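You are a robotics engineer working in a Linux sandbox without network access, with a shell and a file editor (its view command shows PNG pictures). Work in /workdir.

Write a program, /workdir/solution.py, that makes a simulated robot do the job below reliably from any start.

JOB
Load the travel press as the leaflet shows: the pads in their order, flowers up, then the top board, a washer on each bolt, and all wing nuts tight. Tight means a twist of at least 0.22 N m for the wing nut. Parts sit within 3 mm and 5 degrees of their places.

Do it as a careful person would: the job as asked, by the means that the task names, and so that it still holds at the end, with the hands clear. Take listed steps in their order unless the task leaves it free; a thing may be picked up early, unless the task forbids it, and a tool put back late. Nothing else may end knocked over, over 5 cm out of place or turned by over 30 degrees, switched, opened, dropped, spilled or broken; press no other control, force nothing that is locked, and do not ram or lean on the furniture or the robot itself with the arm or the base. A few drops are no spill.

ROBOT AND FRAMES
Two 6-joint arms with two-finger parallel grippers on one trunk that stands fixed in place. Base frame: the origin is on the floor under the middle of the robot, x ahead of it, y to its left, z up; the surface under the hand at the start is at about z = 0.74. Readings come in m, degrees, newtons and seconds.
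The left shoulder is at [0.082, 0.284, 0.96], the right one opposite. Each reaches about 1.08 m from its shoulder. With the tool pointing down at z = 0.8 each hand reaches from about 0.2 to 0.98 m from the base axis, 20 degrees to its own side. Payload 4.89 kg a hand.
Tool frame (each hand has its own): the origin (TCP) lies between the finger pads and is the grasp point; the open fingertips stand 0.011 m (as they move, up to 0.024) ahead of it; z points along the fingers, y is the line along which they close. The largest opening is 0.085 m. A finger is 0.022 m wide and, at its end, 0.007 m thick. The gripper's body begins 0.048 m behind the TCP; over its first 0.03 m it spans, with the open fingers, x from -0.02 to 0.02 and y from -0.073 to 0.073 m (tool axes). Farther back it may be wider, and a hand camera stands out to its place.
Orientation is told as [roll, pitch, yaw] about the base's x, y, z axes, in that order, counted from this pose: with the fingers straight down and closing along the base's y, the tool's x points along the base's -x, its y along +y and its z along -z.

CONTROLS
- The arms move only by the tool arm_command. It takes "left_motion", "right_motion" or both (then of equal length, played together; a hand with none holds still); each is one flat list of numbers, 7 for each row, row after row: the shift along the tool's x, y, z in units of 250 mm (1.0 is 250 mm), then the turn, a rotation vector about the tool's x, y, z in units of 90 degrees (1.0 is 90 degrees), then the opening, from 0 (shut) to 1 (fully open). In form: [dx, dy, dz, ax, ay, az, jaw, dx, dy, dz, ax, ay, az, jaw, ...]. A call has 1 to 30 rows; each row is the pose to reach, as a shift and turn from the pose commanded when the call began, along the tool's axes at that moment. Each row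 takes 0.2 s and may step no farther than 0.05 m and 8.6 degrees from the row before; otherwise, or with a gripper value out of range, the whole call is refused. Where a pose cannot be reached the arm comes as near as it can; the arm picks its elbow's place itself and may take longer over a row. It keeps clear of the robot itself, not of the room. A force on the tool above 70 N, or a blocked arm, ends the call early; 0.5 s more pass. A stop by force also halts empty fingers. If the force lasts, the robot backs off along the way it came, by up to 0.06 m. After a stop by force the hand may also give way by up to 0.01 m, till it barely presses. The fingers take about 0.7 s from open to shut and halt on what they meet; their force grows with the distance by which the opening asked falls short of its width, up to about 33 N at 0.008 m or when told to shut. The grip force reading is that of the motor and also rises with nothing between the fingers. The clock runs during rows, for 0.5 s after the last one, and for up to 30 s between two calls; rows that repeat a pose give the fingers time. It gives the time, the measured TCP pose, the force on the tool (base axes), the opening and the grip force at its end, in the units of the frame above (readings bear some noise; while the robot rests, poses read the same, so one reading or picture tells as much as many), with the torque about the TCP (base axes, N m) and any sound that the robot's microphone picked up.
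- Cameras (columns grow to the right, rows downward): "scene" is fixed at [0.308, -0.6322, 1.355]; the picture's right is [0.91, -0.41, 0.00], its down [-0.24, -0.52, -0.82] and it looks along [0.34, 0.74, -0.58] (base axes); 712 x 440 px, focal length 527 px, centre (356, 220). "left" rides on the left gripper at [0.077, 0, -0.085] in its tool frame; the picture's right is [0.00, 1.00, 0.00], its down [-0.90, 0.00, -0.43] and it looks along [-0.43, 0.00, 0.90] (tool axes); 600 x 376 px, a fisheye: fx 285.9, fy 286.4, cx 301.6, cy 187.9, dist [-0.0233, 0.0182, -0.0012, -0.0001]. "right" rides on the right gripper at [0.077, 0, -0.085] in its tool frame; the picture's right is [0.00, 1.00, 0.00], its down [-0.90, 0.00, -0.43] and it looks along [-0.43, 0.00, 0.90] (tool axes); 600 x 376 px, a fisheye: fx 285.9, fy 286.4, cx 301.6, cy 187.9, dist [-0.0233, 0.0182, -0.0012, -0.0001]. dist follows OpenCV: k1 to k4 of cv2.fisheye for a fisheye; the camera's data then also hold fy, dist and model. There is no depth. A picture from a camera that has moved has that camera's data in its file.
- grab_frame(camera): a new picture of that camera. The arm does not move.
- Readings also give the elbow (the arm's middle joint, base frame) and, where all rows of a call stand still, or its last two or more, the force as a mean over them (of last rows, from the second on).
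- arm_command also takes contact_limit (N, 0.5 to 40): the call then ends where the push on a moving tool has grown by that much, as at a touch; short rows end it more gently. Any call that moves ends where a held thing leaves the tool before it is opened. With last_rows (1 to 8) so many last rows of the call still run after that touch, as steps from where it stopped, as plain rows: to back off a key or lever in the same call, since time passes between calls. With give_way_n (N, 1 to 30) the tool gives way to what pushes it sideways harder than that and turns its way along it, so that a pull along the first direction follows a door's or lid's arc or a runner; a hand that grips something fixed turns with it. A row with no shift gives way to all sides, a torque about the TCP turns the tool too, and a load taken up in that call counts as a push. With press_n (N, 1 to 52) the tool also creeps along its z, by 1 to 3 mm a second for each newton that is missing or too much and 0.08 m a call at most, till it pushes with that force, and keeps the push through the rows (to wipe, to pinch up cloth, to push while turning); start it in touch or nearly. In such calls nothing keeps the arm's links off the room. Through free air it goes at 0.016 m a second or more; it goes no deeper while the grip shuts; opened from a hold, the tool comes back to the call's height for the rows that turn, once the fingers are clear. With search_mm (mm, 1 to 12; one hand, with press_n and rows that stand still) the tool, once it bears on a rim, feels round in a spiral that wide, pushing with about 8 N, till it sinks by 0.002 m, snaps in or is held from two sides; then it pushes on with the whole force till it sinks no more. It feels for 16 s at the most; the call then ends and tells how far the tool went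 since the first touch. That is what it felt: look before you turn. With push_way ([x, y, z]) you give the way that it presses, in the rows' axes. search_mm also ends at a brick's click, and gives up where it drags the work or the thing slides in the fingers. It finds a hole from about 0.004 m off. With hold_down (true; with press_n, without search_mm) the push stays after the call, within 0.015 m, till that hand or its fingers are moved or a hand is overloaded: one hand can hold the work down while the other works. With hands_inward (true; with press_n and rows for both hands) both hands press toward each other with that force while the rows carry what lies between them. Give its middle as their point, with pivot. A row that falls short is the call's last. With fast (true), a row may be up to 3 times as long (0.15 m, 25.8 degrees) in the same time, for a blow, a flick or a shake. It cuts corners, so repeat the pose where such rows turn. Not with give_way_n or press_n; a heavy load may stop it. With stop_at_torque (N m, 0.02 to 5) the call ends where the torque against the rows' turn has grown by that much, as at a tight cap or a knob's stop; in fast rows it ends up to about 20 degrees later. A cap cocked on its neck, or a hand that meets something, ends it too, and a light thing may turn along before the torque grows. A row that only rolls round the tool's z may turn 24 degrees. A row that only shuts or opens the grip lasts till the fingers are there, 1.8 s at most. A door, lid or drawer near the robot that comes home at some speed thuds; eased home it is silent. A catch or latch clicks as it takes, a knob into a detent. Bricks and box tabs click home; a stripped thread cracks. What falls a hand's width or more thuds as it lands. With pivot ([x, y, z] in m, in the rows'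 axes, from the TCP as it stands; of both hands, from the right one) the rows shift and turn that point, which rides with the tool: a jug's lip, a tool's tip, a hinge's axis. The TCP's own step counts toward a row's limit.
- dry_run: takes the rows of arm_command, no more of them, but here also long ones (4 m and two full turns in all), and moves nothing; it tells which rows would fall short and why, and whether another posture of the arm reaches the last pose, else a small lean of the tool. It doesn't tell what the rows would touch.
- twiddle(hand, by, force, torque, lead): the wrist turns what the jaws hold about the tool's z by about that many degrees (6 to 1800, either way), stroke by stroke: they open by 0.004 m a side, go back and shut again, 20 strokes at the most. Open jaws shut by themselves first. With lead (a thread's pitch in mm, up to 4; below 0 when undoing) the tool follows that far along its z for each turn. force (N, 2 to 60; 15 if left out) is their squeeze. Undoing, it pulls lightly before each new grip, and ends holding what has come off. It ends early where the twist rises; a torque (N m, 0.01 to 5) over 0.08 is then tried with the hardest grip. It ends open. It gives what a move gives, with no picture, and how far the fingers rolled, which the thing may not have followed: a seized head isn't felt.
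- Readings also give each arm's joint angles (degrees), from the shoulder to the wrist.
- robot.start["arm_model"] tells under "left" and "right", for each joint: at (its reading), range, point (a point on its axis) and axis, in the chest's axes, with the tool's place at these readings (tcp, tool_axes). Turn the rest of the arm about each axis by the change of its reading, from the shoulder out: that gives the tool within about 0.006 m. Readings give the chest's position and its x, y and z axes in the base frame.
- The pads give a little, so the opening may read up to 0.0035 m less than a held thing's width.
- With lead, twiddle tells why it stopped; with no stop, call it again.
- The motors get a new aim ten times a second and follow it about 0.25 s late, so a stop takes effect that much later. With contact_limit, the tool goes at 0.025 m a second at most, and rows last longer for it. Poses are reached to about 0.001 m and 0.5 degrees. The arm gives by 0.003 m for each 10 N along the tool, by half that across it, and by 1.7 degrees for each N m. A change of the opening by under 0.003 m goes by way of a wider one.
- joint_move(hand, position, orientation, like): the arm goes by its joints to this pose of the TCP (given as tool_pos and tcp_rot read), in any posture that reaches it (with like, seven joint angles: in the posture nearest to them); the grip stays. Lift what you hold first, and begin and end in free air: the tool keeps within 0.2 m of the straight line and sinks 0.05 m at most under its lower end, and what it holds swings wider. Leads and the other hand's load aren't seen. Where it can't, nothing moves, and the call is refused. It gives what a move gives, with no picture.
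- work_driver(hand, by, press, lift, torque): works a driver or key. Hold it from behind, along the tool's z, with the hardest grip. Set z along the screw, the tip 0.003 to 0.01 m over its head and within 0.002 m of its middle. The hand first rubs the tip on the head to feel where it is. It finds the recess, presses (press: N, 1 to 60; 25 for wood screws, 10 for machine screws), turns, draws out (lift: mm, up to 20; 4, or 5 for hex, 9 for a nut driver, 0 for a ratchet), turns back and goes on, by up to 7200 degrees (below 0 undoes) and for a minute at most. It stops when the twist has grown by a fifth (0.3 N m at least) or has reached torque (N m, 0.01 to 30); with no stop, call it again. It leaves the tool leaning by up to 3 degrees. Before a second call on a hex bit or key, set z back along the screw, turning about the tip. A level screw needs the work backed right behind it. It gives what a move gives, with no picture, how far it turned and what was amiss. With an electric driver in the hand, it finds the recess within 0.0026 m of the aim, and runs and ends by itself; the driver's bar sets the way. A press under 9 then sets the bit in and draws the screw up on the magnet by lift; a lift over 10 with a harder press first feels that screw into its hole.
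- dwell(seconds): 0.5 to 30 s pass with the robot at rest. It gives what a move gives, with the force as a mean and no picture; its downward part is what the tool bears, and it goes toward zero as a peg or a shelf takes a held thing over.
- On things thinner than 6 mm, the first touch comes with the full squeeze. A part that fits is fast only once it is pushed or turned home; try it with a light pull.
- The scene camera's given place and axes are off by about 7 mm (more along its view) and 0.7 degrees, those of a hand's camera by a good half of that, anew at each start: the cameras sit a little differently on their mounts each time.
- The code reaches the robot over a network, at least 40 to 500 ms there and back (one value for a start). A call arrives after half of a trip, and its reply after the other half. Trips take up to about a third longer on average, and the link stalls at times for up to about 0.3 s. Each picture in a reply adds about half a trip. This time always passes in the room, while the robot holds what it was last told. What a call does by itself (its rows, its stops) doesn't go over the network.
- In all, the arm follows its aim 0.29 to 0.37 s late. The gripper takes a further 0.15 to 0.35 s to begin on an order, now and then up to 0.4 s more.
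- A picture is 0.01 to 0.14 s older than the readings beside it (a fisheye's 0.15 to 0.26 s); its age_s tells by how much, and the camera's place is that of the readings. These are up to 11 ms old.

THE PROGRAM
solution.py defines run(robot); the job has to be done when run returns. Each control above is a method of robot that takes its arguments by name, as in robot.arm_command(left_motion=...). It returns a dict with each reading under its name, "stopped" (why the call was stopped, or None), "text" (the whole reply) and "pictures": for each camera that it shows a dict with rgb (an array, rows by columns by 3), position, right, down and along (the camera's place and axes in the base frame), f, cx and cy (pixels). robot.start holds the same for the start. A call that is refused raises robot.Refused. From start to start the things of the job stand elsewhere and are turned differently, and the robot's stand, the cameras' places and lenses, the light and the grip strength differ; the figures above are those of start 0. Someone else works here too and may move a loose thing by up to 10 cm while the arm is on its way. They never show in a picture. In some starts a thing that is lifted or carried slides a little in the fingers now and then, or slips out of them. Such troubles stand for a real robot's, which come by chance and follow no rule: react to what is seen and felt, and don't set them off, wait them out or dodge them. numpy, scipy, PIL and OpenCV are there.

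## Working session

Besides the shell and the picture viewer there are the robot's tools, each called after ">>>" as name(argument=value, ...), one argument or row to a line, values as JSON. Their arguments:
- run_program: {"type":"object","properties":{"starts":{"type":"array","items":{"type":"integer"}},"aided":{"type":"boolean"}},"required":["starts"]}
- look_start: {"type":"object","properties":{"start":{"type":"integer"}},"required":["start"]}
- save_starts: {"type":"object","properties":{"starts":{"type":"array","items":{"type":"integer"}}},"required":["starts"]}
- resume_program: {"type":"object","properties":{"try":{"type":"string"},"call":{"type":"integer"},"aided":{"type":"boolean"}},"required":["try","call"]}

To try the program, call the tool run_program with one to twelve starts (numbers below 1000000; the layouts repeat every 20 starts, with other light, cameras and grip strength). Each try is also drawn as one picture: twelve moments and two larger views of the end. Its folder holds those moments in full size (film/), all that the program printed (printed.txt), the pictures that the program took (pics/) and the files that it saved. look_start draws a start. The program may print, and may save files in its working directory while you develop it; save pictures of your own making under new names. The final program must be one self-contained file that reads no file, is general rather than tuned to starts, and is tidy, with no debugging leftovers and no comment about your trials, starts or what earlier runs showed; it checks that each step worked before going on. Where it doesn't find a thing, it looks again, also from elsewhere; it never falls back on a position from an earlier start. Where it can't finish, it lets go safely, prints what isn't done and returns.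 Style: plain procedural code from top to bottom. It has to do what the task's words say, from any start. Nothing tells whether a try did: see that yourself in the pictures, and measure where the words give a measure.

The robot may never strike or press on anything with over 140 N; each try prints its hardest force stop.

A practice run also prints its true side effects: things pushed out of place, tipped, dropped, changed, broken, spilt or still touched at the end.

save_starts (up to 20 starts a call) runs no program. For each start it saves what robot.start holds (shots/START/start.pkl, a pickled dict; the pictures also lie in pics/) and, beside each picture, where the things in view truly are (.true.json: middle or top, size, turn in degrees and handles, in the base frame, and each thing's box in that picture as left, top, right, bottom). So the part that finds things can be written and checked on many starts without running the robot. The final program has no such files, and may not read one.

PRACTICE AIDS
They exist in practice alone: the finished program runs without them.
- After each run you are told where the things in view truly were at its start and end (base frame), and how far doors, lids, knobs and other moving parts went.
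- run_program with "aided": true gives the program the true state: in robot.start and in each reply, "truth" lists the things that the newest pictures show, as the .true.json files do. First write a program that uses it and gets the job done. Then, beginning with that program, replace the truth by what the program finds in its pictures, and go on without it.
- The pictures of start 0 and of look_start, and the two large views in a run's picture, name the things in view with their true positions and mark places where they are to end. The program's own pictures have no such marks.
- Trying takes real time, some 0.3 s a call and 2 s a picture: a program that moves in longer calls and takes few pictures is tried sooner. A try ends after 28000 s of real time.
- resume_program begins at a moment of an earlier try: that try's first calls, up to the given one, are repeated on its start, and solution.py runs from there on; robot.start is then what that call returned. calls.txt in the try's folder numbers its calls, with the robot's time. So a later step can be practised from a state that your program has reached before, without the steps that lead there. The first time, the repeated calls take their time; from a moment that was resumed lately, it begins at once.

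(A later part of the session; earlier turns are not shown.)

```bash
cd /workdir && cat src/e_room* src/f_survey* src/g_pads*
```

```text
# ---------------------------------------------------------------- room to move and to look

def bolt_top(corner):
    return outer(flat(kit["press"], BOLT_HEIGHT), [BOLT_SPAN * corner[0], BOLT_SPAN * corner[1], 0])


def blocks():
    """What stands on the mat, as (name, place, half sizes, lowest, highest)."""
    yaw, press = kit["mat"][2], kit["press"]
    rail = outer(flat(kit["mat"]), [MAT_HALF[0] - RAIL_HALF, 0, 0])
    found = [("rail", (*rail[:2], yaw), (RAIL_HALF, MAT_HALF[1]), -1, STAND_HEIGHT),
             ("press", press, (BOARD_HALF,) * 2, -1, kit["stack"])]
    found += [("bolt", (*bolt_top(corner)[:2], press[2]), (BOLT_RADIUS,) * 2, -1, BOLT_HEIGHT) for corner in CORNERS]
    found += [(name + " stand", place, (STAND_HALF,) * 2, -1, STAND_HEIGHT) for name, place in kit["stands"].items()]
    found += [("strip", (*spot[:2], yaw), (0.017, 0.006), -1, STRIP_HEIGHT) for spot in kit["strips"]]
    found += [("washer", (*spot[:2], yaw), (WASHER_RADIUS,) * 2, -1, 0.01) for spot in kit["washers"]]
    found += [("nut", (*spot[:2], yaw), (0.015, 0.015), -1, ground(spot) + NUT_HEIGHT) for spot in kit["nuts"]]
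    for name, (place, height) in kit["sheets"].items():
        half, thick = (BOARD_HALF, TOP_THICK) if name == "top" else (PAD_HALF, PAD_THICK)
        found.append((name, place, (half, half), height - thick, height))
        if name == "top":
            found.append(("handle", place, HANDLE_HALF, height, height + HANDLE_HEIGHT))
    return found


def off_mat(points):
    """How far outside the mat points lie."""
    return (np.abs(inner(flat(kit["mat"]), points)[..., :2]) - MAT_HALF).max(axis=-1)


def ground(points):
    return np.where(off_mat(points) < 0.002, 0, -MAT_THICK)


def gaps_to_things(points, but=()):
    """How far points are from the things on the mat and from the leaflet that leans back behind it."""
    local = inner(flat(kit["mat"]), points)
    gaps = MAT_HALF[0] + 0.065 + 0.45 * local[..., 2] - local[..., 0]
    for name, place, half, low, high in blocks():
        if name not in but:
            middle = flat(place, (low + high) / 2)
            gaps = np.minimum(gaps, (np.abs(inner(middle, points)) - [*half, (high - low) / 2]).max(axis=-1))
    return gaps


def free_ground(view, points):
    """Where points lie near the mat with no known thing on them or in the way of the camera."""
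    rays = unit(view["pose"][0] - points)
    hidden = [gaps_to_things(points + rays * way, ("nut",)) < 0.003 for way in np.arange(0, 0.08, 0.008)]
    return ~np.any(hidden, axis=0) & (off_mat(points) < 0.14)


def clearance(hand, pose, jaw, but=()):
    """The least gap between an arm and the things; below zero if it is out of reach or in the mat or the table."""
    if not reachable(hand, pose):
        return -1.0
    fingers, balls = outer(pose, np.concatenate(gripper_pieces(jaw))), arm_points(hand, pose)[3:-1]
    points = np.concatenate([fingers, balls])
    radius = 0.06 * (np.arange(len(points)) >= len(fingers))
    if (points[:, 2] - radius < kit["level"] + ground(points)).any():
        return -1.0
    return (gaps_to_things(points, but) - radius).min()


def hands_for(point):
    """Both hands, the nearer one first."""
    return sorted(SIDE, key=lambda hand: -SIDE[hand] * inner(flat(kit["mat"]), [*point[:2], 0])[1])


def camera_poses(hand, spot, height, facing, lean, avoid):
    """Tool poses that bring a hand's camera to a height over a spot, the handiest first."""
    others = list(avoid) + [arms[OTHER[hand]]["pose"]] * busy(OTHER[hand])
    for more, turn in sorted(itertools.product((0, 20, 35), range(-160, 181, 20)), key=lambda c: 4 * c[0] + abs(c[1])):
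        rot = rz(facing + turn) @ ry(max(lean, more)) @ DOWN
        pose = flat([*spot[:2], 0], height)[0] - rot @ LENS, rot
        if clearance(hand, pose, OPEN) > 0.015 and all(hands_apart(hand, pose, other) > 0.15 for other in others):
            yield pose


def picture(hand):
    call("dwell", seconds=0.5)
    return make_view(call("grab_frame", camera=hand)["pictures"][hand], hand)


def look(hands, spot, height, facing=None, lean=0, avoid=()):
    """A picture from a height over a spot, by the first of the hands that gets there; or None."""
    for hand in hands:
        now = bearing(-arms[hand]["pose"][1][:, 0])
        for pose in itertools.islice(camera_poses(hand, spot, height, now if facing is None else facing, lean, avoid), 6):
            jaw = None if arms[hand]["load"] else OPEN
            if allowed(hand, way_to(hand, pose, jaw)):
                travel(hand, pose, jaw)
                return picture(hand)
    return None


def look_near(hands, spot, height, **options):
    """Like look, but from farther aside or higher up if need be."""
    for back, up in ((0, 0), (0.04, 0.02), (0.08, 0.04), (0.13, 0.06), (0.2, 0.08)):
        aside = unit(rest_pose(hands[0])[0][:2] - [0.3, 0] - spot[:2]) * back
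        view = look(hands, spot[:2] + aside, height + up, **(dict(options, facing=bearing(-aside)) if back else options))
        if view:
            return view
    raise Mishap("no camera gets near enough")


# ---------------------------------------------------------------- taking stock

def locate_mat():
    views = [make_view(call("grab_frame", camera="scene")["pictures"]["scene"])]
    views += [make_view(shot, name) for name, shot in rig["robot"].start["pictures"].items() if name in SIDE]
    for hand, y in (("right", -0.1), ("left", 0.3), ("right", -0.45), (None, None)):
        kit["mat"], share = find_mat(views)
        if share > 0.3:
            kit["press"] = kit["mat"].copy()
            return
        if hand:
            travel(hand, (np.array([0.5, y, kit["level"] + 0.34]), DOWN), OPEN)
            views.append(picture(hand))
    raise Mishap("the mat is not in sight")


def overview(x, y, height=0.34, turn=0, hands=None):
    spot = outer(flat(kit["mat"]), [x, y, 0])
    return look_near(hands or hands_for(spot), spot, height, facing=kit["mat"][2] + turn, lean=15)


def best_sighting(views, name, heights):
    """The place and the height at which a pad or board shows best in any of the pictures; or None."""
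    found = [(seen[1], seen[0], height) for view in views for height in heights
             for seen in [see_sheet(view, name, [*view["pose"][0][:2], kit["mat"][2]], height, 0.25)] if seen]
    return max(found, key=lambda each: each[0])[1:] if found else None


def calibrate(hand, views, sheets):
    """Find how the camera sits on the hand, such that the sheets lie in one place in all its pictures."""
    edges = {(id(view), name): sheet_edges(name, *sheets[name], view["pose"][0]) for view in views for name in sheets
             if length(sheets[name][0][:2] - view["pose"][0][:2]) < 1.1 * (view["pose"][0][2] - kit["level"])}

    def model(numbers, view):
        correct(view, numbers)
        return joined([widened(view, placed(flat(place, sheets[name][1]), edges[id(view), name]), numbers[6])
                       for name, place in zip(sheets, numbers[7:].reshape(-1, 3)) if (id(view), name) in edges])

    guess = np.concatenate([arms[hand]["lens"], [0.001]] + [place for place, _ in sheets.values()])
    doubt = [0.005] * 3 + [0.5] * 3 + [0.003] + [0.01, 0.01, 3] * len(sheets)
    numbers, share = fit(views, [brightness(view["image"]) for view in views], model, guess, doubt, (14, 9, 5, 3, 2))
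    if share < 0.6:
        raise Mishap(f"the pictures of the {hand} camera do not agree")
    arms[hand]["lens"] = numbers[:6]
    for view in views:
        correct(view, numbers)
    sheets.update({name: (place, sheets[name][1]) for name, place in zip(sheets, numbers[7:].reshape(-1, 3))})


def note_metal(views):
    """Note where the washers lie, and where nuts seem to."""
    kit["washers"], kit["nuts"], spots = [], [], []
    for score, spot in sorted((each for view in views for each in metal_spots(view)), key=lambda each: -each[0]):
        if score > 0.2 and all(length(spot - other) > 0.028 for other in spots):
            spots.append(spot)
            near = sorted((view for view in views if in_sight(view, spot)), key=lambda view: length(view["pose"][0] - spot))
            roundness, middle = see_washer(near[:1], spot)
            if roundness > 0.72:
                kit["washers"].append(middle)
            elif score > 0.35:
                kit["nuts"].append(spot)


def survey():
    """Find the parts and calibrate both hand cameras on them."""
    kit.update(sheets={}, stands={}, strips=[], washers=[], nuts=[], stack=BASE_THICK, laid=[], washered=[])
    locate_mat()
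    views = []
    for hand in sorted(SIDE, key=lambda hand: -abs(measured(hand)[0][1] - kit["mat"][1])):
        side = SIDE[hand]
        for x, y, height, turn in ((-0.07, 0.36, 0.34, 0), (-0.07, 0.18, 0.33, 0), (-0.02, 0.06, 0.2, 0)):
            views.append(overview(x, side * y, height, turn, [hand]))
        for turn in (-75, 75):
            views.append(overview(-0.02, side * 0.08, 0.24, side * turn - kit["mat"][2], [hand]))
    heights = dict({name: [STAND_HEIGHT + PAD_THICK, PAD_THICK] for name in PAD_ORDER}, base=[BASE_THICK], top=[TOP_THICK])
    wide = [view for view in views if view["pose"][0][2] > kit["level"] + 0.3]
    sheets = {name: best_sighting(wide, name, heights[name][:1]) or best_sighting(views, name, heights[name])
              for name in heights}
    if not all(sheets.values()):
        raise Mishap("not in sight: " + ", ".join(name for name in sheets if not sheets[name]))
    for hand in SIDE:
        calibrate(hand, [view for view in views if view["hand"] == hand], sheets)
    rim = tuple(part[oblong(*MAT_HALF, 0.01)[0][:, 0] < 0.14] for part in oblong(*MAT_HALF, 0.01))
    kit["mat"], _ = fit(wide, [400 * greenness(view["image"]) for view in wide], lambda n, view: placed(flat(n), rim),
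                        find_mat(wide)[0], [0.01, 0.01, 1], (10, 5, 3))
    kit["press"], kit["sheets"] = sheets.pop("base")[0], sheets
    kit["stands"] = {name: place for name, (place, height) in sheets.items() if height > STAND_HEIGHT}
    note_metal(wide)
    kit["strips"] = list(kit["washers"])


def see_bolts(view, place):
    """The place of the bolts that stand out of the top board, told by their washers where they have one."""
    edges = []
    for corner in CORNERS:
        end = np.array([*np.multiply(corner, BOLT_SPAN), BOLT_HEIGHT])
        if corner in kit["washered"]:
            edges.append(placed((end + UP * (PRESS_HEIGHT + 0.001 - BOLT_HEIGHT), np.eye(3)), circle(WASHER_RADIUS, 60)))
        else:
            edges.append(placed((end, np.eye(3)), bolt_edges(unit(inner(flat(place), view["pose"][0]) - end))))
    numbers, share = fit([view], [view["image"]], lambda n, view: placed(flat(n, n[3]), joined(edges)),
                         [*place, 0], [0.001, 0.001, 0.6, 0.001], (3, 2, 1.5))
    return numbers[:3] if share > 0.4 else place


def see_press(view):
    """Note the place of the press, if it shows with the layer on top that it should have by now."""
    name = (["base"] + kit["laid"])[-1]
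    if name in PAD_ORDER:
        seen = see_sheet(view, "base", kit["press"], BASE_THICK, 0.12, (name, kit["stack"]))
    else:
        seen = see_sheet(view, name, kit["press"], kit["stack"], 0.12)
    if seen:
        kit["press"] = see_bolts(view, seen[0]) if name == "top" else seen[0]
    return bool(seen)


def locate_press(hands, avoid=(), height=0.25, facing=None):
    """Look at the press from right above, and give that picture."""
    facing = -SIDE[hands[0]] * 60 if facing is None else facing
    for more in (0, 0.08, 0, 0.03):
        before = kit["press"]
        view = look_near(hands, before, height + more, facing=facing, lean=14, avoid=avoid)
        if see_press(view) and length(kit["press"][:2] - before[:2]) < 0.02:
            return view
    raise Mishap("the press does not look as it should")


def locate_sheet(name):
    """Look at a loose pad or the top board from right above, after a search if it has left its place."""
    heights = [TOP_THICK] if name == "top" else [STAND_HEIGHT + PAD_THICK, PAD_THICK]
    for y in (0.2, -0.2, 0.0, 0.4, -0.4, None):
        before = kit["sheets"][name][0]
        hands = hands_for(before)
        view = look_near(hands, before, 0.25, facing=-SIDE[hands[0]] * 20, lean=15)
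        found = best_sighting([view], name, heights)
        if found and length(found[0][:2] - before[:2]) < 0.03:
            if name == "top":
                found[0][2] = handle_yaw(view, *found)
            kit["sheets"][name] = found
            return found
        if not found and y is not None:
            found = best_sighting([overview(-0.05, y, 0.36)], name, heights)
        kit["sheets"][name] = found or kit["sheets"][name]
    raise Mishap("it is not in sight")


# ---------------------------------------------------------------- the pads

def tipped(place, height, tilt, pivot):
    """The pose of a pad's underside with its near edge (toward -x) raised about a line at x = pivot."""
    return chain(flat(place, height), (np.array([pivot, 0, 0]) - ry(tilt) @ [pivot, 0, 0], ry(tilt)))


def pinch(pad, hold, lead, slack=0.0):
    """The row whose lower finger touches a pad's near edge, with the fingers steeper than the pad by lead."""
    jaw = (PAD_THICK + slack + hold["depth"] * np.sin(np.radians(lead))) / np.cos(np.radians(lead))
    along, _, up = (rz(hold["swing"]) @ ry(lead)).T
    position = [-PAD_HALF, hold["offset"], 0] + up * jaw / 2 - along * (tip(jaw) - hold["depth"])
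    rot = np.array([np.cross(hold["roll"] * up, along), hold["roll"] * up, along]).T
    return (*chain(pad, (position, rot)), jaw)


def picking_way(place, height, hold):
    """Rows that reach under a pad's edge and tip it up on its stand while the fingers close on it."""
    place = place + [0, 0, hold["side"]]
    under = pinch(flat(place, height - PAD_THICK - 0.002), hold, hold["slope"], 0.006)
    outside = under[0] - rz(place[2])[:, 0] * (hold["depth"] * np.cos(np.radians(hold["slope"])) + 0.005)
    return [(outside, *under[1:]), under] + [
        pinch(tipped(place, height - PAD_THICK, hold["tilt"] * share, STAND_HALF), hold, 2 + (hold["slope"] - 2) * (1 - share))
        for share in np.linspace(0, 1, 7)]


def laying_way(hold):
    """Rows that set a pad's far edge on the stack and let its near edge down between the bolts."""
    tilt, place = hold["tilt"] + 3, kit["press"] + [0, 0, hold["side"] + hold["turn"]]
    back = 0.012 * (1 - np.cos(np.radians(tilt))) + PAD_THICK * np.sin(np.radians(tilt)) - 0.001
    toward = rz(place[2])[:, 0]
    way = [(*pinch(tipped(place - toward * (back + more), kit["stack"] + over, tilt, PAD_HALF), hold, 0)[:2], 0.0)
           for more, over in ((0.004, BOLT_HEIGHT + 0.012 - kit["stack"]), (0.004, 0.003), (0, 0.001))]
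    for share in np.linspace(0, 1, 7):
        now = tilt + (7 - tilt) * share
        way.append(pinch(tipped(place - toward * back * (1 - share), kit["stack"], now, PAD_HALF), hold, 38 * share, 0.007))
    return way + [(way[-1][0] - toward * 0.02, *way[-1][1:])]


def choose_hold(name):
    """The plainest choice of hand, edge and slope that leaves room for taking a pad and for laying it."""
    def awkwardness(hold):
        sideways = abs(wrap(place[2] + hold["side"] + SIDE[hold["hand"]] * 75))
        return (60 * abs(hold["offset"]) + 2 * (hold["slope"] > 45) + (hold["tilt"] > 21) + 3 * bool(hold["turn"])
                + sideways / 100 + 0.5 * (hold["roll"] == SIDE[hold["hand"]]))

    place, height = kit["sheets"][name]
    options = dict(hand=SIDE, side=(0, 90, -90), roll=(1, -1), turn=(0, 90, -90, 180), slope=(45, 58), tilt=(21, 27),
                   offset=(0, 0.01, -0.01, 0.018, -0.018), depth=[0.016], swing=[0])
    choices = sorted((dict(zip(options, values)) for values in itertools.product(*options.values())), key=awkwardness)
    for room, most, ignored in ((0.003, 3, ()), (0.003, 4.5, ("nut",)), (0.0005, 99, ("nut",))):
        for hold in (hold for hold in choices if awkwardness(hold) < most):
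            hand, picking, laying = hold["hand"], picking_way(place, height, hold), laying_way(hold)
            rows = [picking[0], picking[5], picking[-1], laying[0], laying[2], laying[-1]]
            but = (name, name + " stand", *ignored)
            if (all(reachable(hand, row) for row in rows)
                    and all(clearance(hand, row[:2], row[2], but) > room for row in rows[:3])
                    and all(clearance(hand, row[:2], row[2], (*but, "press")) > room for row in rows[3:])
                    and allowed(hand, way_to(hand, rows[0][:2])[:-3:3] + rows)):
                return hold
    raise Mishap("no hand finds room to take it")


def measure_hold(view, hold):
    """Find in a picture by the other hand how the pad sits in the fingers."""
    def face(numbers):
        seat = dict(hold, offset=numbers[0], depth=numbers[1], swing=numbers[2])
        tool = pinch((np.zeros(3), np.eye(3)), seat, 0)[:2]
        sagged = (np.array([-0.05, 0, 0]) + ry(numbers[3]) @ [0.05, 0, PAD_THICK], ry(numbers[3]))
        return chain(measured(hold["hand"]), relative(tool, sagged))

    guess = np.array([hold["offset"], hold["depth"], hold["swing"], 0])
    tries = (fit([view], [view["image"]], lambda n, view: placed(face(n), PAD_EDGE), guess + [0, 0, swing, 0],
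                 [0.004, 0.004, 4, 1.5], (10, 6, 3, 2)) for swing in (0, -8, 8))
    numbers, share = max(tries, key=lambda each: each[1])
    if share > 0.5:
        hold.update(offset=numbers[0], depth=numbers[1], swing=numbers[2])
    return share > 0.5


def lay_pad(name):
    place, height = locate_sheet(name)
    hold = choose_hold(name)
    hand, watcher = hold["hand"], OTHER[hold["hand"]]
    way = picking_way(place, height, hold)
    make_room(hand, way)
    travel(hand, raised(way[0], 0.025), way[0][2])
    if sink(hand, 0.025, 0.005, 4):
        raise Mishap("the fingers met something beside it")
    move(hand, *way[1], step=0.006)
    play(hand, rows_along(hand, way[2:]))
    grasp(hand, PAD_THICK)
    shift(hand, UP * 0.03, step=0.012)

    over = laying_way(hold)[0]
    waiting = over[0] - unit(over[1][:, 2] * [1, 1, 0]) * 0.13, over[1]
    travel(hand, waiting if reachable(hand, waiting) else raised(over, 0.0), height=0.14)
    if reachable(hand, waiting):
        locate_press([watcher], [row[:2] for row in laying_way(hold)[::5]])
    else:
        look_near([watcher], kit["press"], 0.25, facing=-SIDE[watcher] * 60, lean=15)
    for _ in range(3):
        move(hand, *laying_way(hold)[0], step=0.02)
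        if measure_hold(picture(watcher), hold) and length(laying_way(hold)[0][0] - arms[hand]["pose"][0]) < 0.006:
            break
    way = laying_way(hold)
    move(hand, *way[0], step=0.003)
    if move(hand, *way[1], step=0.005, contact_limit=4) and measured(hand)[0][2] > way[1][0][2] + 0.006:
        raise Mishap("it met a bolt")
    move(hand, *way[2], step=0.002)
    arms[hand]["load"] = None
    play(hand, rows_along(hand, way[3:-1]))
    move(hand, *way[-1], step=0.004)
    shift(hand, 3 * (way[-1][0] - way[-2][0]) + UP * 0.08)

    confirm_layer(name, PAD_THICK, watcher)


def confirm_layer(name, thickness, hand):
    """See that a pad or the top board lies flat and square on the press."""
    kit.update(laid=kit["laid"] + [name], stack=kit["stack"] + thickness)
    try:
        view = locate_press([hand])
        if name in PAD_ORDER:
            place, share = fit([view], [view["image"]], lambda n, view: placed(flat(n, kit["stack"]), PAD_EDGE),
                               kit["press"], [0.003, 0.003, 4])
            off = place - kit["press"]
            if share < 0.5 or length(off[:2]) > 0.0035 or abs(off[2]) > 5:
                print("pad off", name, off, share)
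    except Mishap:
        kit.update(laid=kit["laid"][:-1], stack=kit["stack"] - thickness)
        raise
    del kit["sheets"][name]
```

```bash
cd /workdir && cat src/c_cam* src/d_find*; cat lg.sh ed.py
```

```text
# ---------------------------------------------------------------- pictures

def make_view(picture, hand=None):
    """A picture with its camera's data and a mask of what the own fingers leave free."""
    view = dict(picture, hand=hand, image=np.asarray(picture["rgb"], np.float32))
    view["given"] = (np.array(picture["position"], float),
                     np.array([picture["right"], picture["down"], picture["along"]], float).T)
    view["pose"] = view["given"]
    view["free"] = np.ones(view["image"].shape[:2], np.float32)
    if hand:
        view["given"] = chain(measured(hand), (LENS, ry(-25.5) @ rz(90)))
        correct(view, arms[hand]["lens"])
        rows, columns = np.indices(view["free"].shape)
        view["free"][np.hypot(columns - view["cx"], rows - view["cy"]) > 1.02 * view["f"]] = 0
        for each in SIDE:
            for piece in gripper_pieces(opening(each))[:6 if each == hand else None]:
                points = outer(measured(each), piece)
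                if inner(view["pose"], points)[:, 2].min() > 0:
                    cv2.fillConvexPoly(view["free"], cv2.convexHull(project(view, points).astype(np.int32)), 0)
    return view


def correct(view, lens):
    view["pose"] = outer(view["given"], lens[:3]), view["given"][1] @ turned(lens[3:6])


def project(view, points):
    local = inner(view["pose"], points)
    focal = np.array([view["f"], view.get("fy", view["f"])])
    if view.get("model") == "fisheye":
        off = length(local[..., :2]) + 1e-12
        angle = np.arctan2(off, local[..., 2])
        scale = angle * np.polyval([*view["dist"][::-1], 1], angle ** 2) / off
    else:
        scale = 1 / np.maximum(local[..., 2], 1e-3)
    return local[..., :2] * scale[..., None] * focal + [view["cx"], view["cy"]]


def sample(image, pixels):
    pixels = np.asarray(pixels, np.float32)
    values = cv2.remap(image, pixels.reshape(len(pixels), -1, 2), None, cv2.INTER_LINEAR)
    return values.reshape(pixels.shape[:-1] + image.shape[2:])


def plan(view, pose, half, step, image=None):
    """The picture laid flat on a plane: values, what is seen, and each cell's point."""
    xs, ys = (np.arange(-round(h / step), round(h / step) + 1) * step for h in half)
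    points = outer(pose, np.stack([*np.meshgrid(xs, ys), np.zeros((len(ys), len(xs)))], axis=-1))
    pixels = project(view, points)
    return sample(view["image"] if image is None else image, pixels), sample(view["free"], pixels) > 0.99, points


def brightness(image):
    return image @ np.float32([0.6, 0.25, 0.15])


def greenness(image):
    return (image[..., 1] - image[..., 0]) / (image[..., 1] + image[..., 0] + 10)


def woodiness(image):
    return (image[..., 0] - image[..., 2]) / (image[..., 0] + image[..., 2] + 10)


def is_mat(image):
    return (greenness(image) > 0.06) & (image[..., 1] > 1.03 * image[..., 2]) & (image[..., 1] > 20)


def find_edges(view, image, outline, reach):
    """The strongest step across an outline within reach pixels; in a grey image, a step down outward."""
    points, ways = outline
    pixels = project(view, points)
    along = unit(project(view, points + 0.0005 * ways) - pixels)
    normals = np.stack([-along[:, 1], along[:, 0]], axis=1)
    shifts = np.arange(-reach - 1.5, reach + 1.6, 0.5)
    lines = pixels[:, None] + shifts[:, None] * normals[:, None]
    profile = sum(sample(image, lines + k * along[:, None]) for k in (-0.8, 0, 0.8)) / 3
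    steps = profile[:, :-4] - profile[:, 4:]
    steps = length(steps) if steps.ndim == 3 else steps
    shifts = shifts[2:-2]
    best = 1 + np.argmax((steps * (1 - 0.3 * (shifts / reach) ** 2))[:, 1:-1], axis=1)
    before, peak, after = (steps[np.arange(len(best)), best + k] for k in (-1, 0, 1))
    shift = shifts[best] + np.clip(0.25 * (after - before) / np.maximum(2 * peak - before - after, 1e-6), -0.5, 0.5)
    seen = sample(view["free"], lines).min(axis=1) > 0.99
    clear = seen & (peak > 8) & (peak >= before) & (peak >= after)
    return pixels + shift[:, None] * normals, normals, clear, seen


def fit(views, images, model, guess, doubt, reaches=(6, 3, 2)):
    """Adjust numbers till the outline model(numbers, view) lies on edges in the images.

    Gives the numbers and the share of the visible outline that lies on an edge.
    """
    guess, doubt = np.array(guess, float), np.array(doubt, float)
    change = np.zeros(len(guess))
    for reach in reaches:
        found = [find_edges(view, image, model(guess + change * doubt, view), reach)
                 for view, image in zip(views, images)]
        pixels, normals, clear, seen = joined(found)

        def gaps(change):
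            drawn = [project(view, model(guess + change * doubt, view)[0]) for view in views]
            return np.concatenate([((np.concatenate(drawn) - pixels) * normals).sum(axis=1)[clear], 0.3 * change])

        change = least_squares(gaps, change, loss="soft_l1", f_scale=0.3, max_nfev=15).x
        change = least_squares(gaps, change, loss="cauchy", f_scale=0.25 * reach, max_nfev=15).x
    good = (np.abs(gaps(change)[:clear.sum()]) < 1.0).sum()
    return guess + change * doubt, good / max(seen.sum(), 0.4 * len(seen))


def slopes(view, pose, half, step, image=None):
    """The slopes of a picture laid flat, as complex numbers, and each cell's point."""
    values, seen, points = plan(view, pose, half, step, image)
    slope = (cv2.Sobel(values, -1, 1, 0) + 1j * cv2.Sobel(values, -1, 0, 1)) / 8
    slope[cv2.erode(seen.astype(np.uint8), np.ones((3, 3))) == 0] = 0
    return slope, points


def correlate(field, cells, weights):
    """For each cell of a complex field, how well the cells round it agree with weights."""
    cells = np.round(cells).astype(int)
    size = np.abs(cells).max()
    kernel = np.zeros((2 * size + 1, 2 * size + 1), np.complex64)
    np.add.at(kernel, (cells[:, 1] + size, cells[:, 0] + size), weights / np.abs(weights).sum())
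    return sum(cv2.filter2D(np.float32(part(field)), -1, np.float32(part(kernel)), borderType=cv2.BORDER_CONSTANT)
               for part in (np.real, np.imag))


def peaks(scores, count, apart):
    """The best cells of a stack of score maps, as (score, map's number, cell)."""
    best, found = np.max(scores, axis=0).astype(np.float32), []
    for _ in range(count):
        cell = np.unravel_index(np.argmax(best), best.shape)
        found.append((float(best[cell]), int(np.argmax([score[cell] for score in scores])), cell))
        cv2.circle(best, (int(cell[1]), int(cell[0])), int(apart), -1e9, -1)
    return found


# ---------------------------------------------------------------- finding things in pictures

def find_mat(views, step=0.005):
    """The place of the green mat, its x away from the robot, and the share of it that shows."""
    evidence = 0
    for view in views:
        values, seen, points = plan(view, flat((0.65, 0, 0)), (0.65, 1.0), step)
        grey = np.ptp(values, axis=-1) < 0.12 * values.max(axis=-1)
        evidence = evidence + seen * (is_mat(values) - 0.15 * grey - 0.02)
    evidence, yaws, scores = np.float32(np.clip(evidence, -0.2, 1)), np.arange(-90, 90, 1.5), []
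    size = int(length(MAT_HALF) / step) + 1
    for yaw in yaws:
        corners = cv2.boxPoints(((size, size), tuple(2 * half / step for half in MAT_HALF), yaw))
        kernel = cv2.fillConvexPoly(np.zeros((2 * size + 1,) * 2, np.float32), np.int32(np.round(corners)), 1)
        scores.append(cv2.filter2D(evidence, -1, kernel / kernel.sum(), borderType=cv2.BORDER_CONSTANT))
    share, which, cell = peaks(scores, 1, 1)[0]
    away = bearing(points[cell])
    return np.array([*points[cell][:2], away + wrap(yaws[which] - away, 180)]), share


def find_sheets(view, outline, height, about, half, count, step=0.002):
    """Places where the outline of a pad or a board encloses a bright patch, as (score, place)."""
    slope, points = slopes(view, flat((*about[:2], 0), height), (half + 0.1,) * 2, step, brightness(view["image"]))
    yaws, scores = np.arange(-45, 45, 2.5) + kit["mat"][2], []
    for yaw in yaws:
        spots, ways = placed((np.zeros(3), rz(yaw)), outline)
        scores.append(correlate(slope / (np.abs(slope) + 5), spots[:, :2] / step, 1j * ways[:, 0] - ways[:, 1]))
    return [(score, np.array([*points[cell][:2], yaws[which]])) for score, which, cell in peaks(scores, count, 0.06 / step)]


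def sheet_tints(view, place, height):
    """The hue of a sheet's rim, the hue of its darkest marks, and how dark those are."""
    values, seen, points = plan(view, flat(place, height), (0.058, 0.058), 0.002)
    radius = length(points[..., :2] - place[:2])
    rim, middle = values[seen & (radius > 0.053) & (radius < 0.066)], values[seen & (radius < 0.05)]
    if min(len(rim), len(middle)) < 100:
        return np.full(7, 9.0)
    ground = np.median(rim, axis=0) + 1
    marks = middle[np.argsort(middle[:, 1])[:len(middle) // 8]].mean(axis=0) + 1
    return np.array([*ground / ground.mean(), *marks / marks.mean(), 0.5 * marks.mean() / ground.mean()])


def sheet_edges(name, place, height, eye):
    """The top edges of a pad or board that stand against the ground as seen from an eye, in its own axes."""
    points, ways = PAD_EDGE if name in PAD_ORDER else BOARD_EDGE
    away = ((inner(flat(place, height), eye) - points) * np.cross(ways, UP)).sum(axis=1) < 0
    return points[away] - UP * (0 if name in PAD_ORDER else 0.001), ways[away]


def widened(view, outline, blur):
    """An outline as blur and glare widen it."""
    points, ways = outline
    return points + np.cross(ways, UP) * blur * length(points - view["pose"][0])[:, None], ways


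def looks_like(view, name, place, height):
    tints = sheet_tints(view, place, height)
    alike = PAD_ORDER if name in PAD_ORDER else ["base", "top"]
    return length(tints - TINTS[name]) < 0.45 and min(alike, key=lambda each: length(tints - TINTS[each])) == name


def see_sheet(view, name, about, height, half, cover=None):
    """The place of a pad or board whose top is at a height, and how well it shows; or None.

    A cover is the name and the height of a pad that leaves only the board's corners bare.
    """
    for score, place in find_sheets(view, PAD_EDGE if name in PAD_ORDER else BOARD_EDGE, height, about, half, 6):
        shown, shown_height = cover or (name, height)
        if score > (0.25 if cover else 0.42) and looks_like(view, shown, place, shown_height):
            place[2] = about[2] + wrap(place[2] - about[2], 90)
            points, ways = sheet_edges(name, place, height, view["pose"][0])
            bare = np.abs(points[:, :2]).min(axis=1) >= (PAD_SIDE + 0.008 if cover else 0)
            numbers, share = fit([view], [brightness(view["image"])],
                                 lambda n, view: widened(view, placed(flat(n, height), (points[bare], ways[bare])), n[3]),
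                                 [*place, 0.001], [0.003, 0.003, 2, 0.001])
            if share > 0.55:
                return numbers[:3], score
    return None


def handle_yaw(view, place, height):
    """The top board's yaw such that its dark handle lies along its y."""
    def shade(yaw):
        values, seen, _ = plan(view, flat((*place[:2], yaw), height + HANDLE_HEIGHT), (0.004, 0.026), 0.002)
        return np.median(brightness(values))
    return min((place[2], place[2] + 90), key=shade)


def round_edges(toward, radius, hole, height):
    """The edges of a ring or a pin on the z axis that show in a direction."""
    rim, ways = circle(radius, int(radius * 5000) + 8)
    near, far = (height, 0) if toward[2] > 0 else (0, height)
    edges = [(rim + UP * near, ways)]
    if hole:
        edges.append((rim[::2] * hole / radius + UP * near, ways[::2]))
    if height * length(toward[:2]) > 0.002:
        edges.append((rim[rim @ toward > 0] + UP * far, ways[rim @ toward > 0]))
        line = np.linspace(0.1, 0.9, 7)[:, None] * UP * height
        edges += [(line + side * radius * unit(np.cross(UP, toward)), line * 0 + UP) for side in (1, -1)]
    return joined(edges)


def washer_edges(toward):
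    points, ways = round_edges(toward, WASHER_RADIUS, WASHER_HOLE, WASHER_THICK)
    return points - UP * WASHER_THICK / 2, ways


def nut_edges(toward):
    """The edges of a wing nut that show in a direction; its wings lie along y, its middle at the origin."""
    edges = [round_edges(toward, BOSS_RADIUS, NUT_HOLE, BOSS_HEIGHT)]
    outward = np.cross(WING_EDGE[1], UP)
    for side, face in CORNERS:
        axes = np.array([[0, side, 0], [0, 0, 1], [0, 0, 0]])
        shows = (face * toward[0] > 0) | (outward @ axes @ toward > 0.3)
        edges.append((WING_EDGE[0][shows] @ axes + [face * WING_HALF, 0, 0], WING_EDGE[1][shows] @ axes))
        edges.append((WING[3:6] @ axes[:2] + [face * WING_HALF / 2, 0, 0], np.tile([1.0, 0, 0], (3, 1))))
    points, ways = joined(edges)
    rays = points[:, None] + np.arange(0.001, 0.04, 0.001)[:, None] * toward
    radius = length(rays[..., :2])
    in_boss = (radius < BOSS_RADIUS - 2e-4) & (radius > NUT_HOLE + 2e-4) & (np.abs(rays[..., 2] / BOSS_HEIGHT - 0.5) < 0.48)
    profile = np.stack([np.abs(rays[..., 1]), rays[..., 2], 0 * radius], axis=-1)
    in_wing = (profile @ outward.T - (WING_EDGE[0] * outward).sum(axis=1)).max(axis=-1) < -2e-4
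    shows = ~(in_boss | in_wing & (np.abs(rays[..., 0]) < WING_HALF - 2e-4)).any(axis=1) & (np.abs(ways @ toward) < 0.9)
    return points[shows] - UP * NUT_HEIGHT / 2, ways[shows]


def match_shape(views, shape, rots, about, half, step=0.0007, count=1):
    """Poses, level with a point and round it, at which a metal part's edges show best, as (score, pose)."""
    scores = 0
    for view in views:
        slope, points = slopes(view, (about, np.eye(3)), (half + 0.03,) * 2, step)
        grain = (slope ** 2).sum(axis=-1)
        grain /= np.abs(grain) + 40
        toward, maps = unit(view["pose"][0] - about), []
        for rot in rots:
            spots, ways = (part - part[:, 2:] * toward / toward[2] for part in placed((0, rot), shape(toward @ rot)))
            ways = unit(ways)
            maps.append(correlate(grain, spots[:, :2] / step, (1j * ways[:, 0] - ways[:, 1]) ** 2))
        scores = scores + np.array(maps) / len(views)
    scores[:, np.abs(points - about).max(axis=-1) > half] = -1
    return [(score, (points[cell], rots[which])) for score, which, cell in peaks(scores, count, 0.015 / step)]


def fit_shape(views, shape, pose, doubt, reaches=(3, 2, 1.5)):
    """Lay a metal part's edges on those in the pictures; the doubt is told in the part's own axes."""
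    edges = {id(view): shape(unit(inner(pose, view["pose"][0]))) for view in views}

    def moved(numbers):
        return outer(pose, numbers[:3]), pose[1] @ turned(numbers[3:])

    numbers, share = fit(views, [view["image"] for view in views], lambda n, view: placed(moved(n), edges[id(view)]),
                         np.zeros(6), doubt, reaches)
    return moved(numbers), share


def see_nut(views, about):
    """How well a loose nut shows near a point, and its pose: standing or lying, on the mat or beside it."""
    standing = [rz(yaw) for yaw in range(0, 180, 4)]
    lying = [rz(yaw) @ ry(90) @ rz(roll) for yaw in range(0, 360, 10) for roll in (-11, 11)]
    score, pose = max((match_shape(views, nut_edges, rots, flat([*about[:2], 0], height - drop)[0], 0.016)[0]
                       for rots, height in ((standing, NUT_HEIGHT / 2), (lying, BOSS_RADIUS))
                       for drop in (0, MAT_THICK)), key=lambda each: each[0])
    return score, fit_shape(views, nut_edges, pose, [0.002] * 3 + [6] * 3)[0]


def metal_spots(view, count=14, step=0.0015):
    """Points on the table or the mat where something small, grey and jagged shows."""
    under = flat([*view["pose"][0][:2], 0], 0.004)
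    half = 0.8 * (view["pose"][0][2] - under[0][2])
    slope, points = slopes(view, under, (half, half), step, view["image"].min(axis=-1))
    values, _, _ = plan(view, under, (half, half), step)
    gaudy = (np.ptp(values, axis=-1) > 0.25 * values.max(axis=-1)) & (values[..., 0] > values[..., 1])
    grain = slope ** 2 / (np.abs(slope) ** 2 + 60) * (cv2.dilate(np.uint8(gaudy), np.ones((5, 5))) == 0)
    size, real, imaginary = (cv2.GaussianBlur(np.float32(part(grain)), (0, 0), 0.008 / step)
                             for part in (np.abs, np.real, np.imag))
    jagged = (size - np.hypot(real, imaginary)) * cv2.resize(np.float32(free_ground(view, points[::4, ::4])), size.shape)
    return [(score, points[cell]) for score, _, cell in peaks([jagged], count, 0.028 / step) if score > 0.02]


def in_sight(view, point):
    return sample(view["free"], project(view, point + circle(0.015, 8)[0])).min() > 0.99


def see_washer(views, about, heights=(STRIP_HEIGHT,)):
    """How well a washer shows near a point, and its middle."""
    score, pose = max((match_shape(views, washer_edges, [np.eye(3)], flat([*about[:2], 0], height + WASHER_THICK / 2)[0],
                                   0.016, 0.0005)[0] for height in heights), key=lambda each: each[0])
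    return score, fit_shape(views, washer_edges, pose, [0.002, 0.002, 1e-6, 1e-3, 1e-3, 1e-3])[0][0]


def bolt_edges(toward):
    """The edges of a bolt's tapered end that show in a direction, with its top at the origin."""
    edges = [circle(0.003, 16)]
    if length(toward[:2]) > 0.2:
        line = np.linspace(-0.002, -0.009, 10)[:, None] * UP
        edges += [(line + side * (0.0033 - 0.04 * line[:, 2:]) * unit(np.cross(UP, toward)), line * 0 + UP) for side in (1, -1)]
    return joined(edges)


# lg.sh run from to  : log without travel lines
awk -v a="^STEP $2 " -v b="^STEP $3 " '$0~a{p=1} $0~b{p=0} p' /workdir/runs/$1/log.txt | awk '($0 !~ /travel|make_room/ || $0 ~ />>/) && ($0 !~ /PIC/ || $0 ~ /\|/)' | cut -c1-${4:-200}
import glob
def sub(old,new,count=1):
    hits=[f for f in sorted(glob.glob('/workdir/src/*.py')) if old in open(f).read()]
    assert len(hits)==1,(hits,old[:80])
    s=open(hits[0]).read(); assert count==0 or s.count(old)==count,(s.count(old),old[:80]); open(hits[0],'w').write(s.replace(old,new))
def put(name,new):
    "replace a top-level function"
    import re
    hits=[f for f in sorted(glob.glob('/workdir/src/[a-y]*.py')) if re.search(rf'^def {name}\(',open(f).read(),re.M)]
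    assert len(hits)==1,(hits,name)
    s=open(hits[0]).read(); i=re.search(rf'^def {name}\(',s,re.M).start()
    m=re.search(r'^\S',s[i+1:][s[i+1:].index('\n'):],re.M); j=len(s) if not m else i+1+s[i+1:].index('\n')+m.start()
    open(hits[0],'w').write(s[:i]+(new.strip('\n')+'\n\n\n' if new.strip() else '')+s[j:])
```

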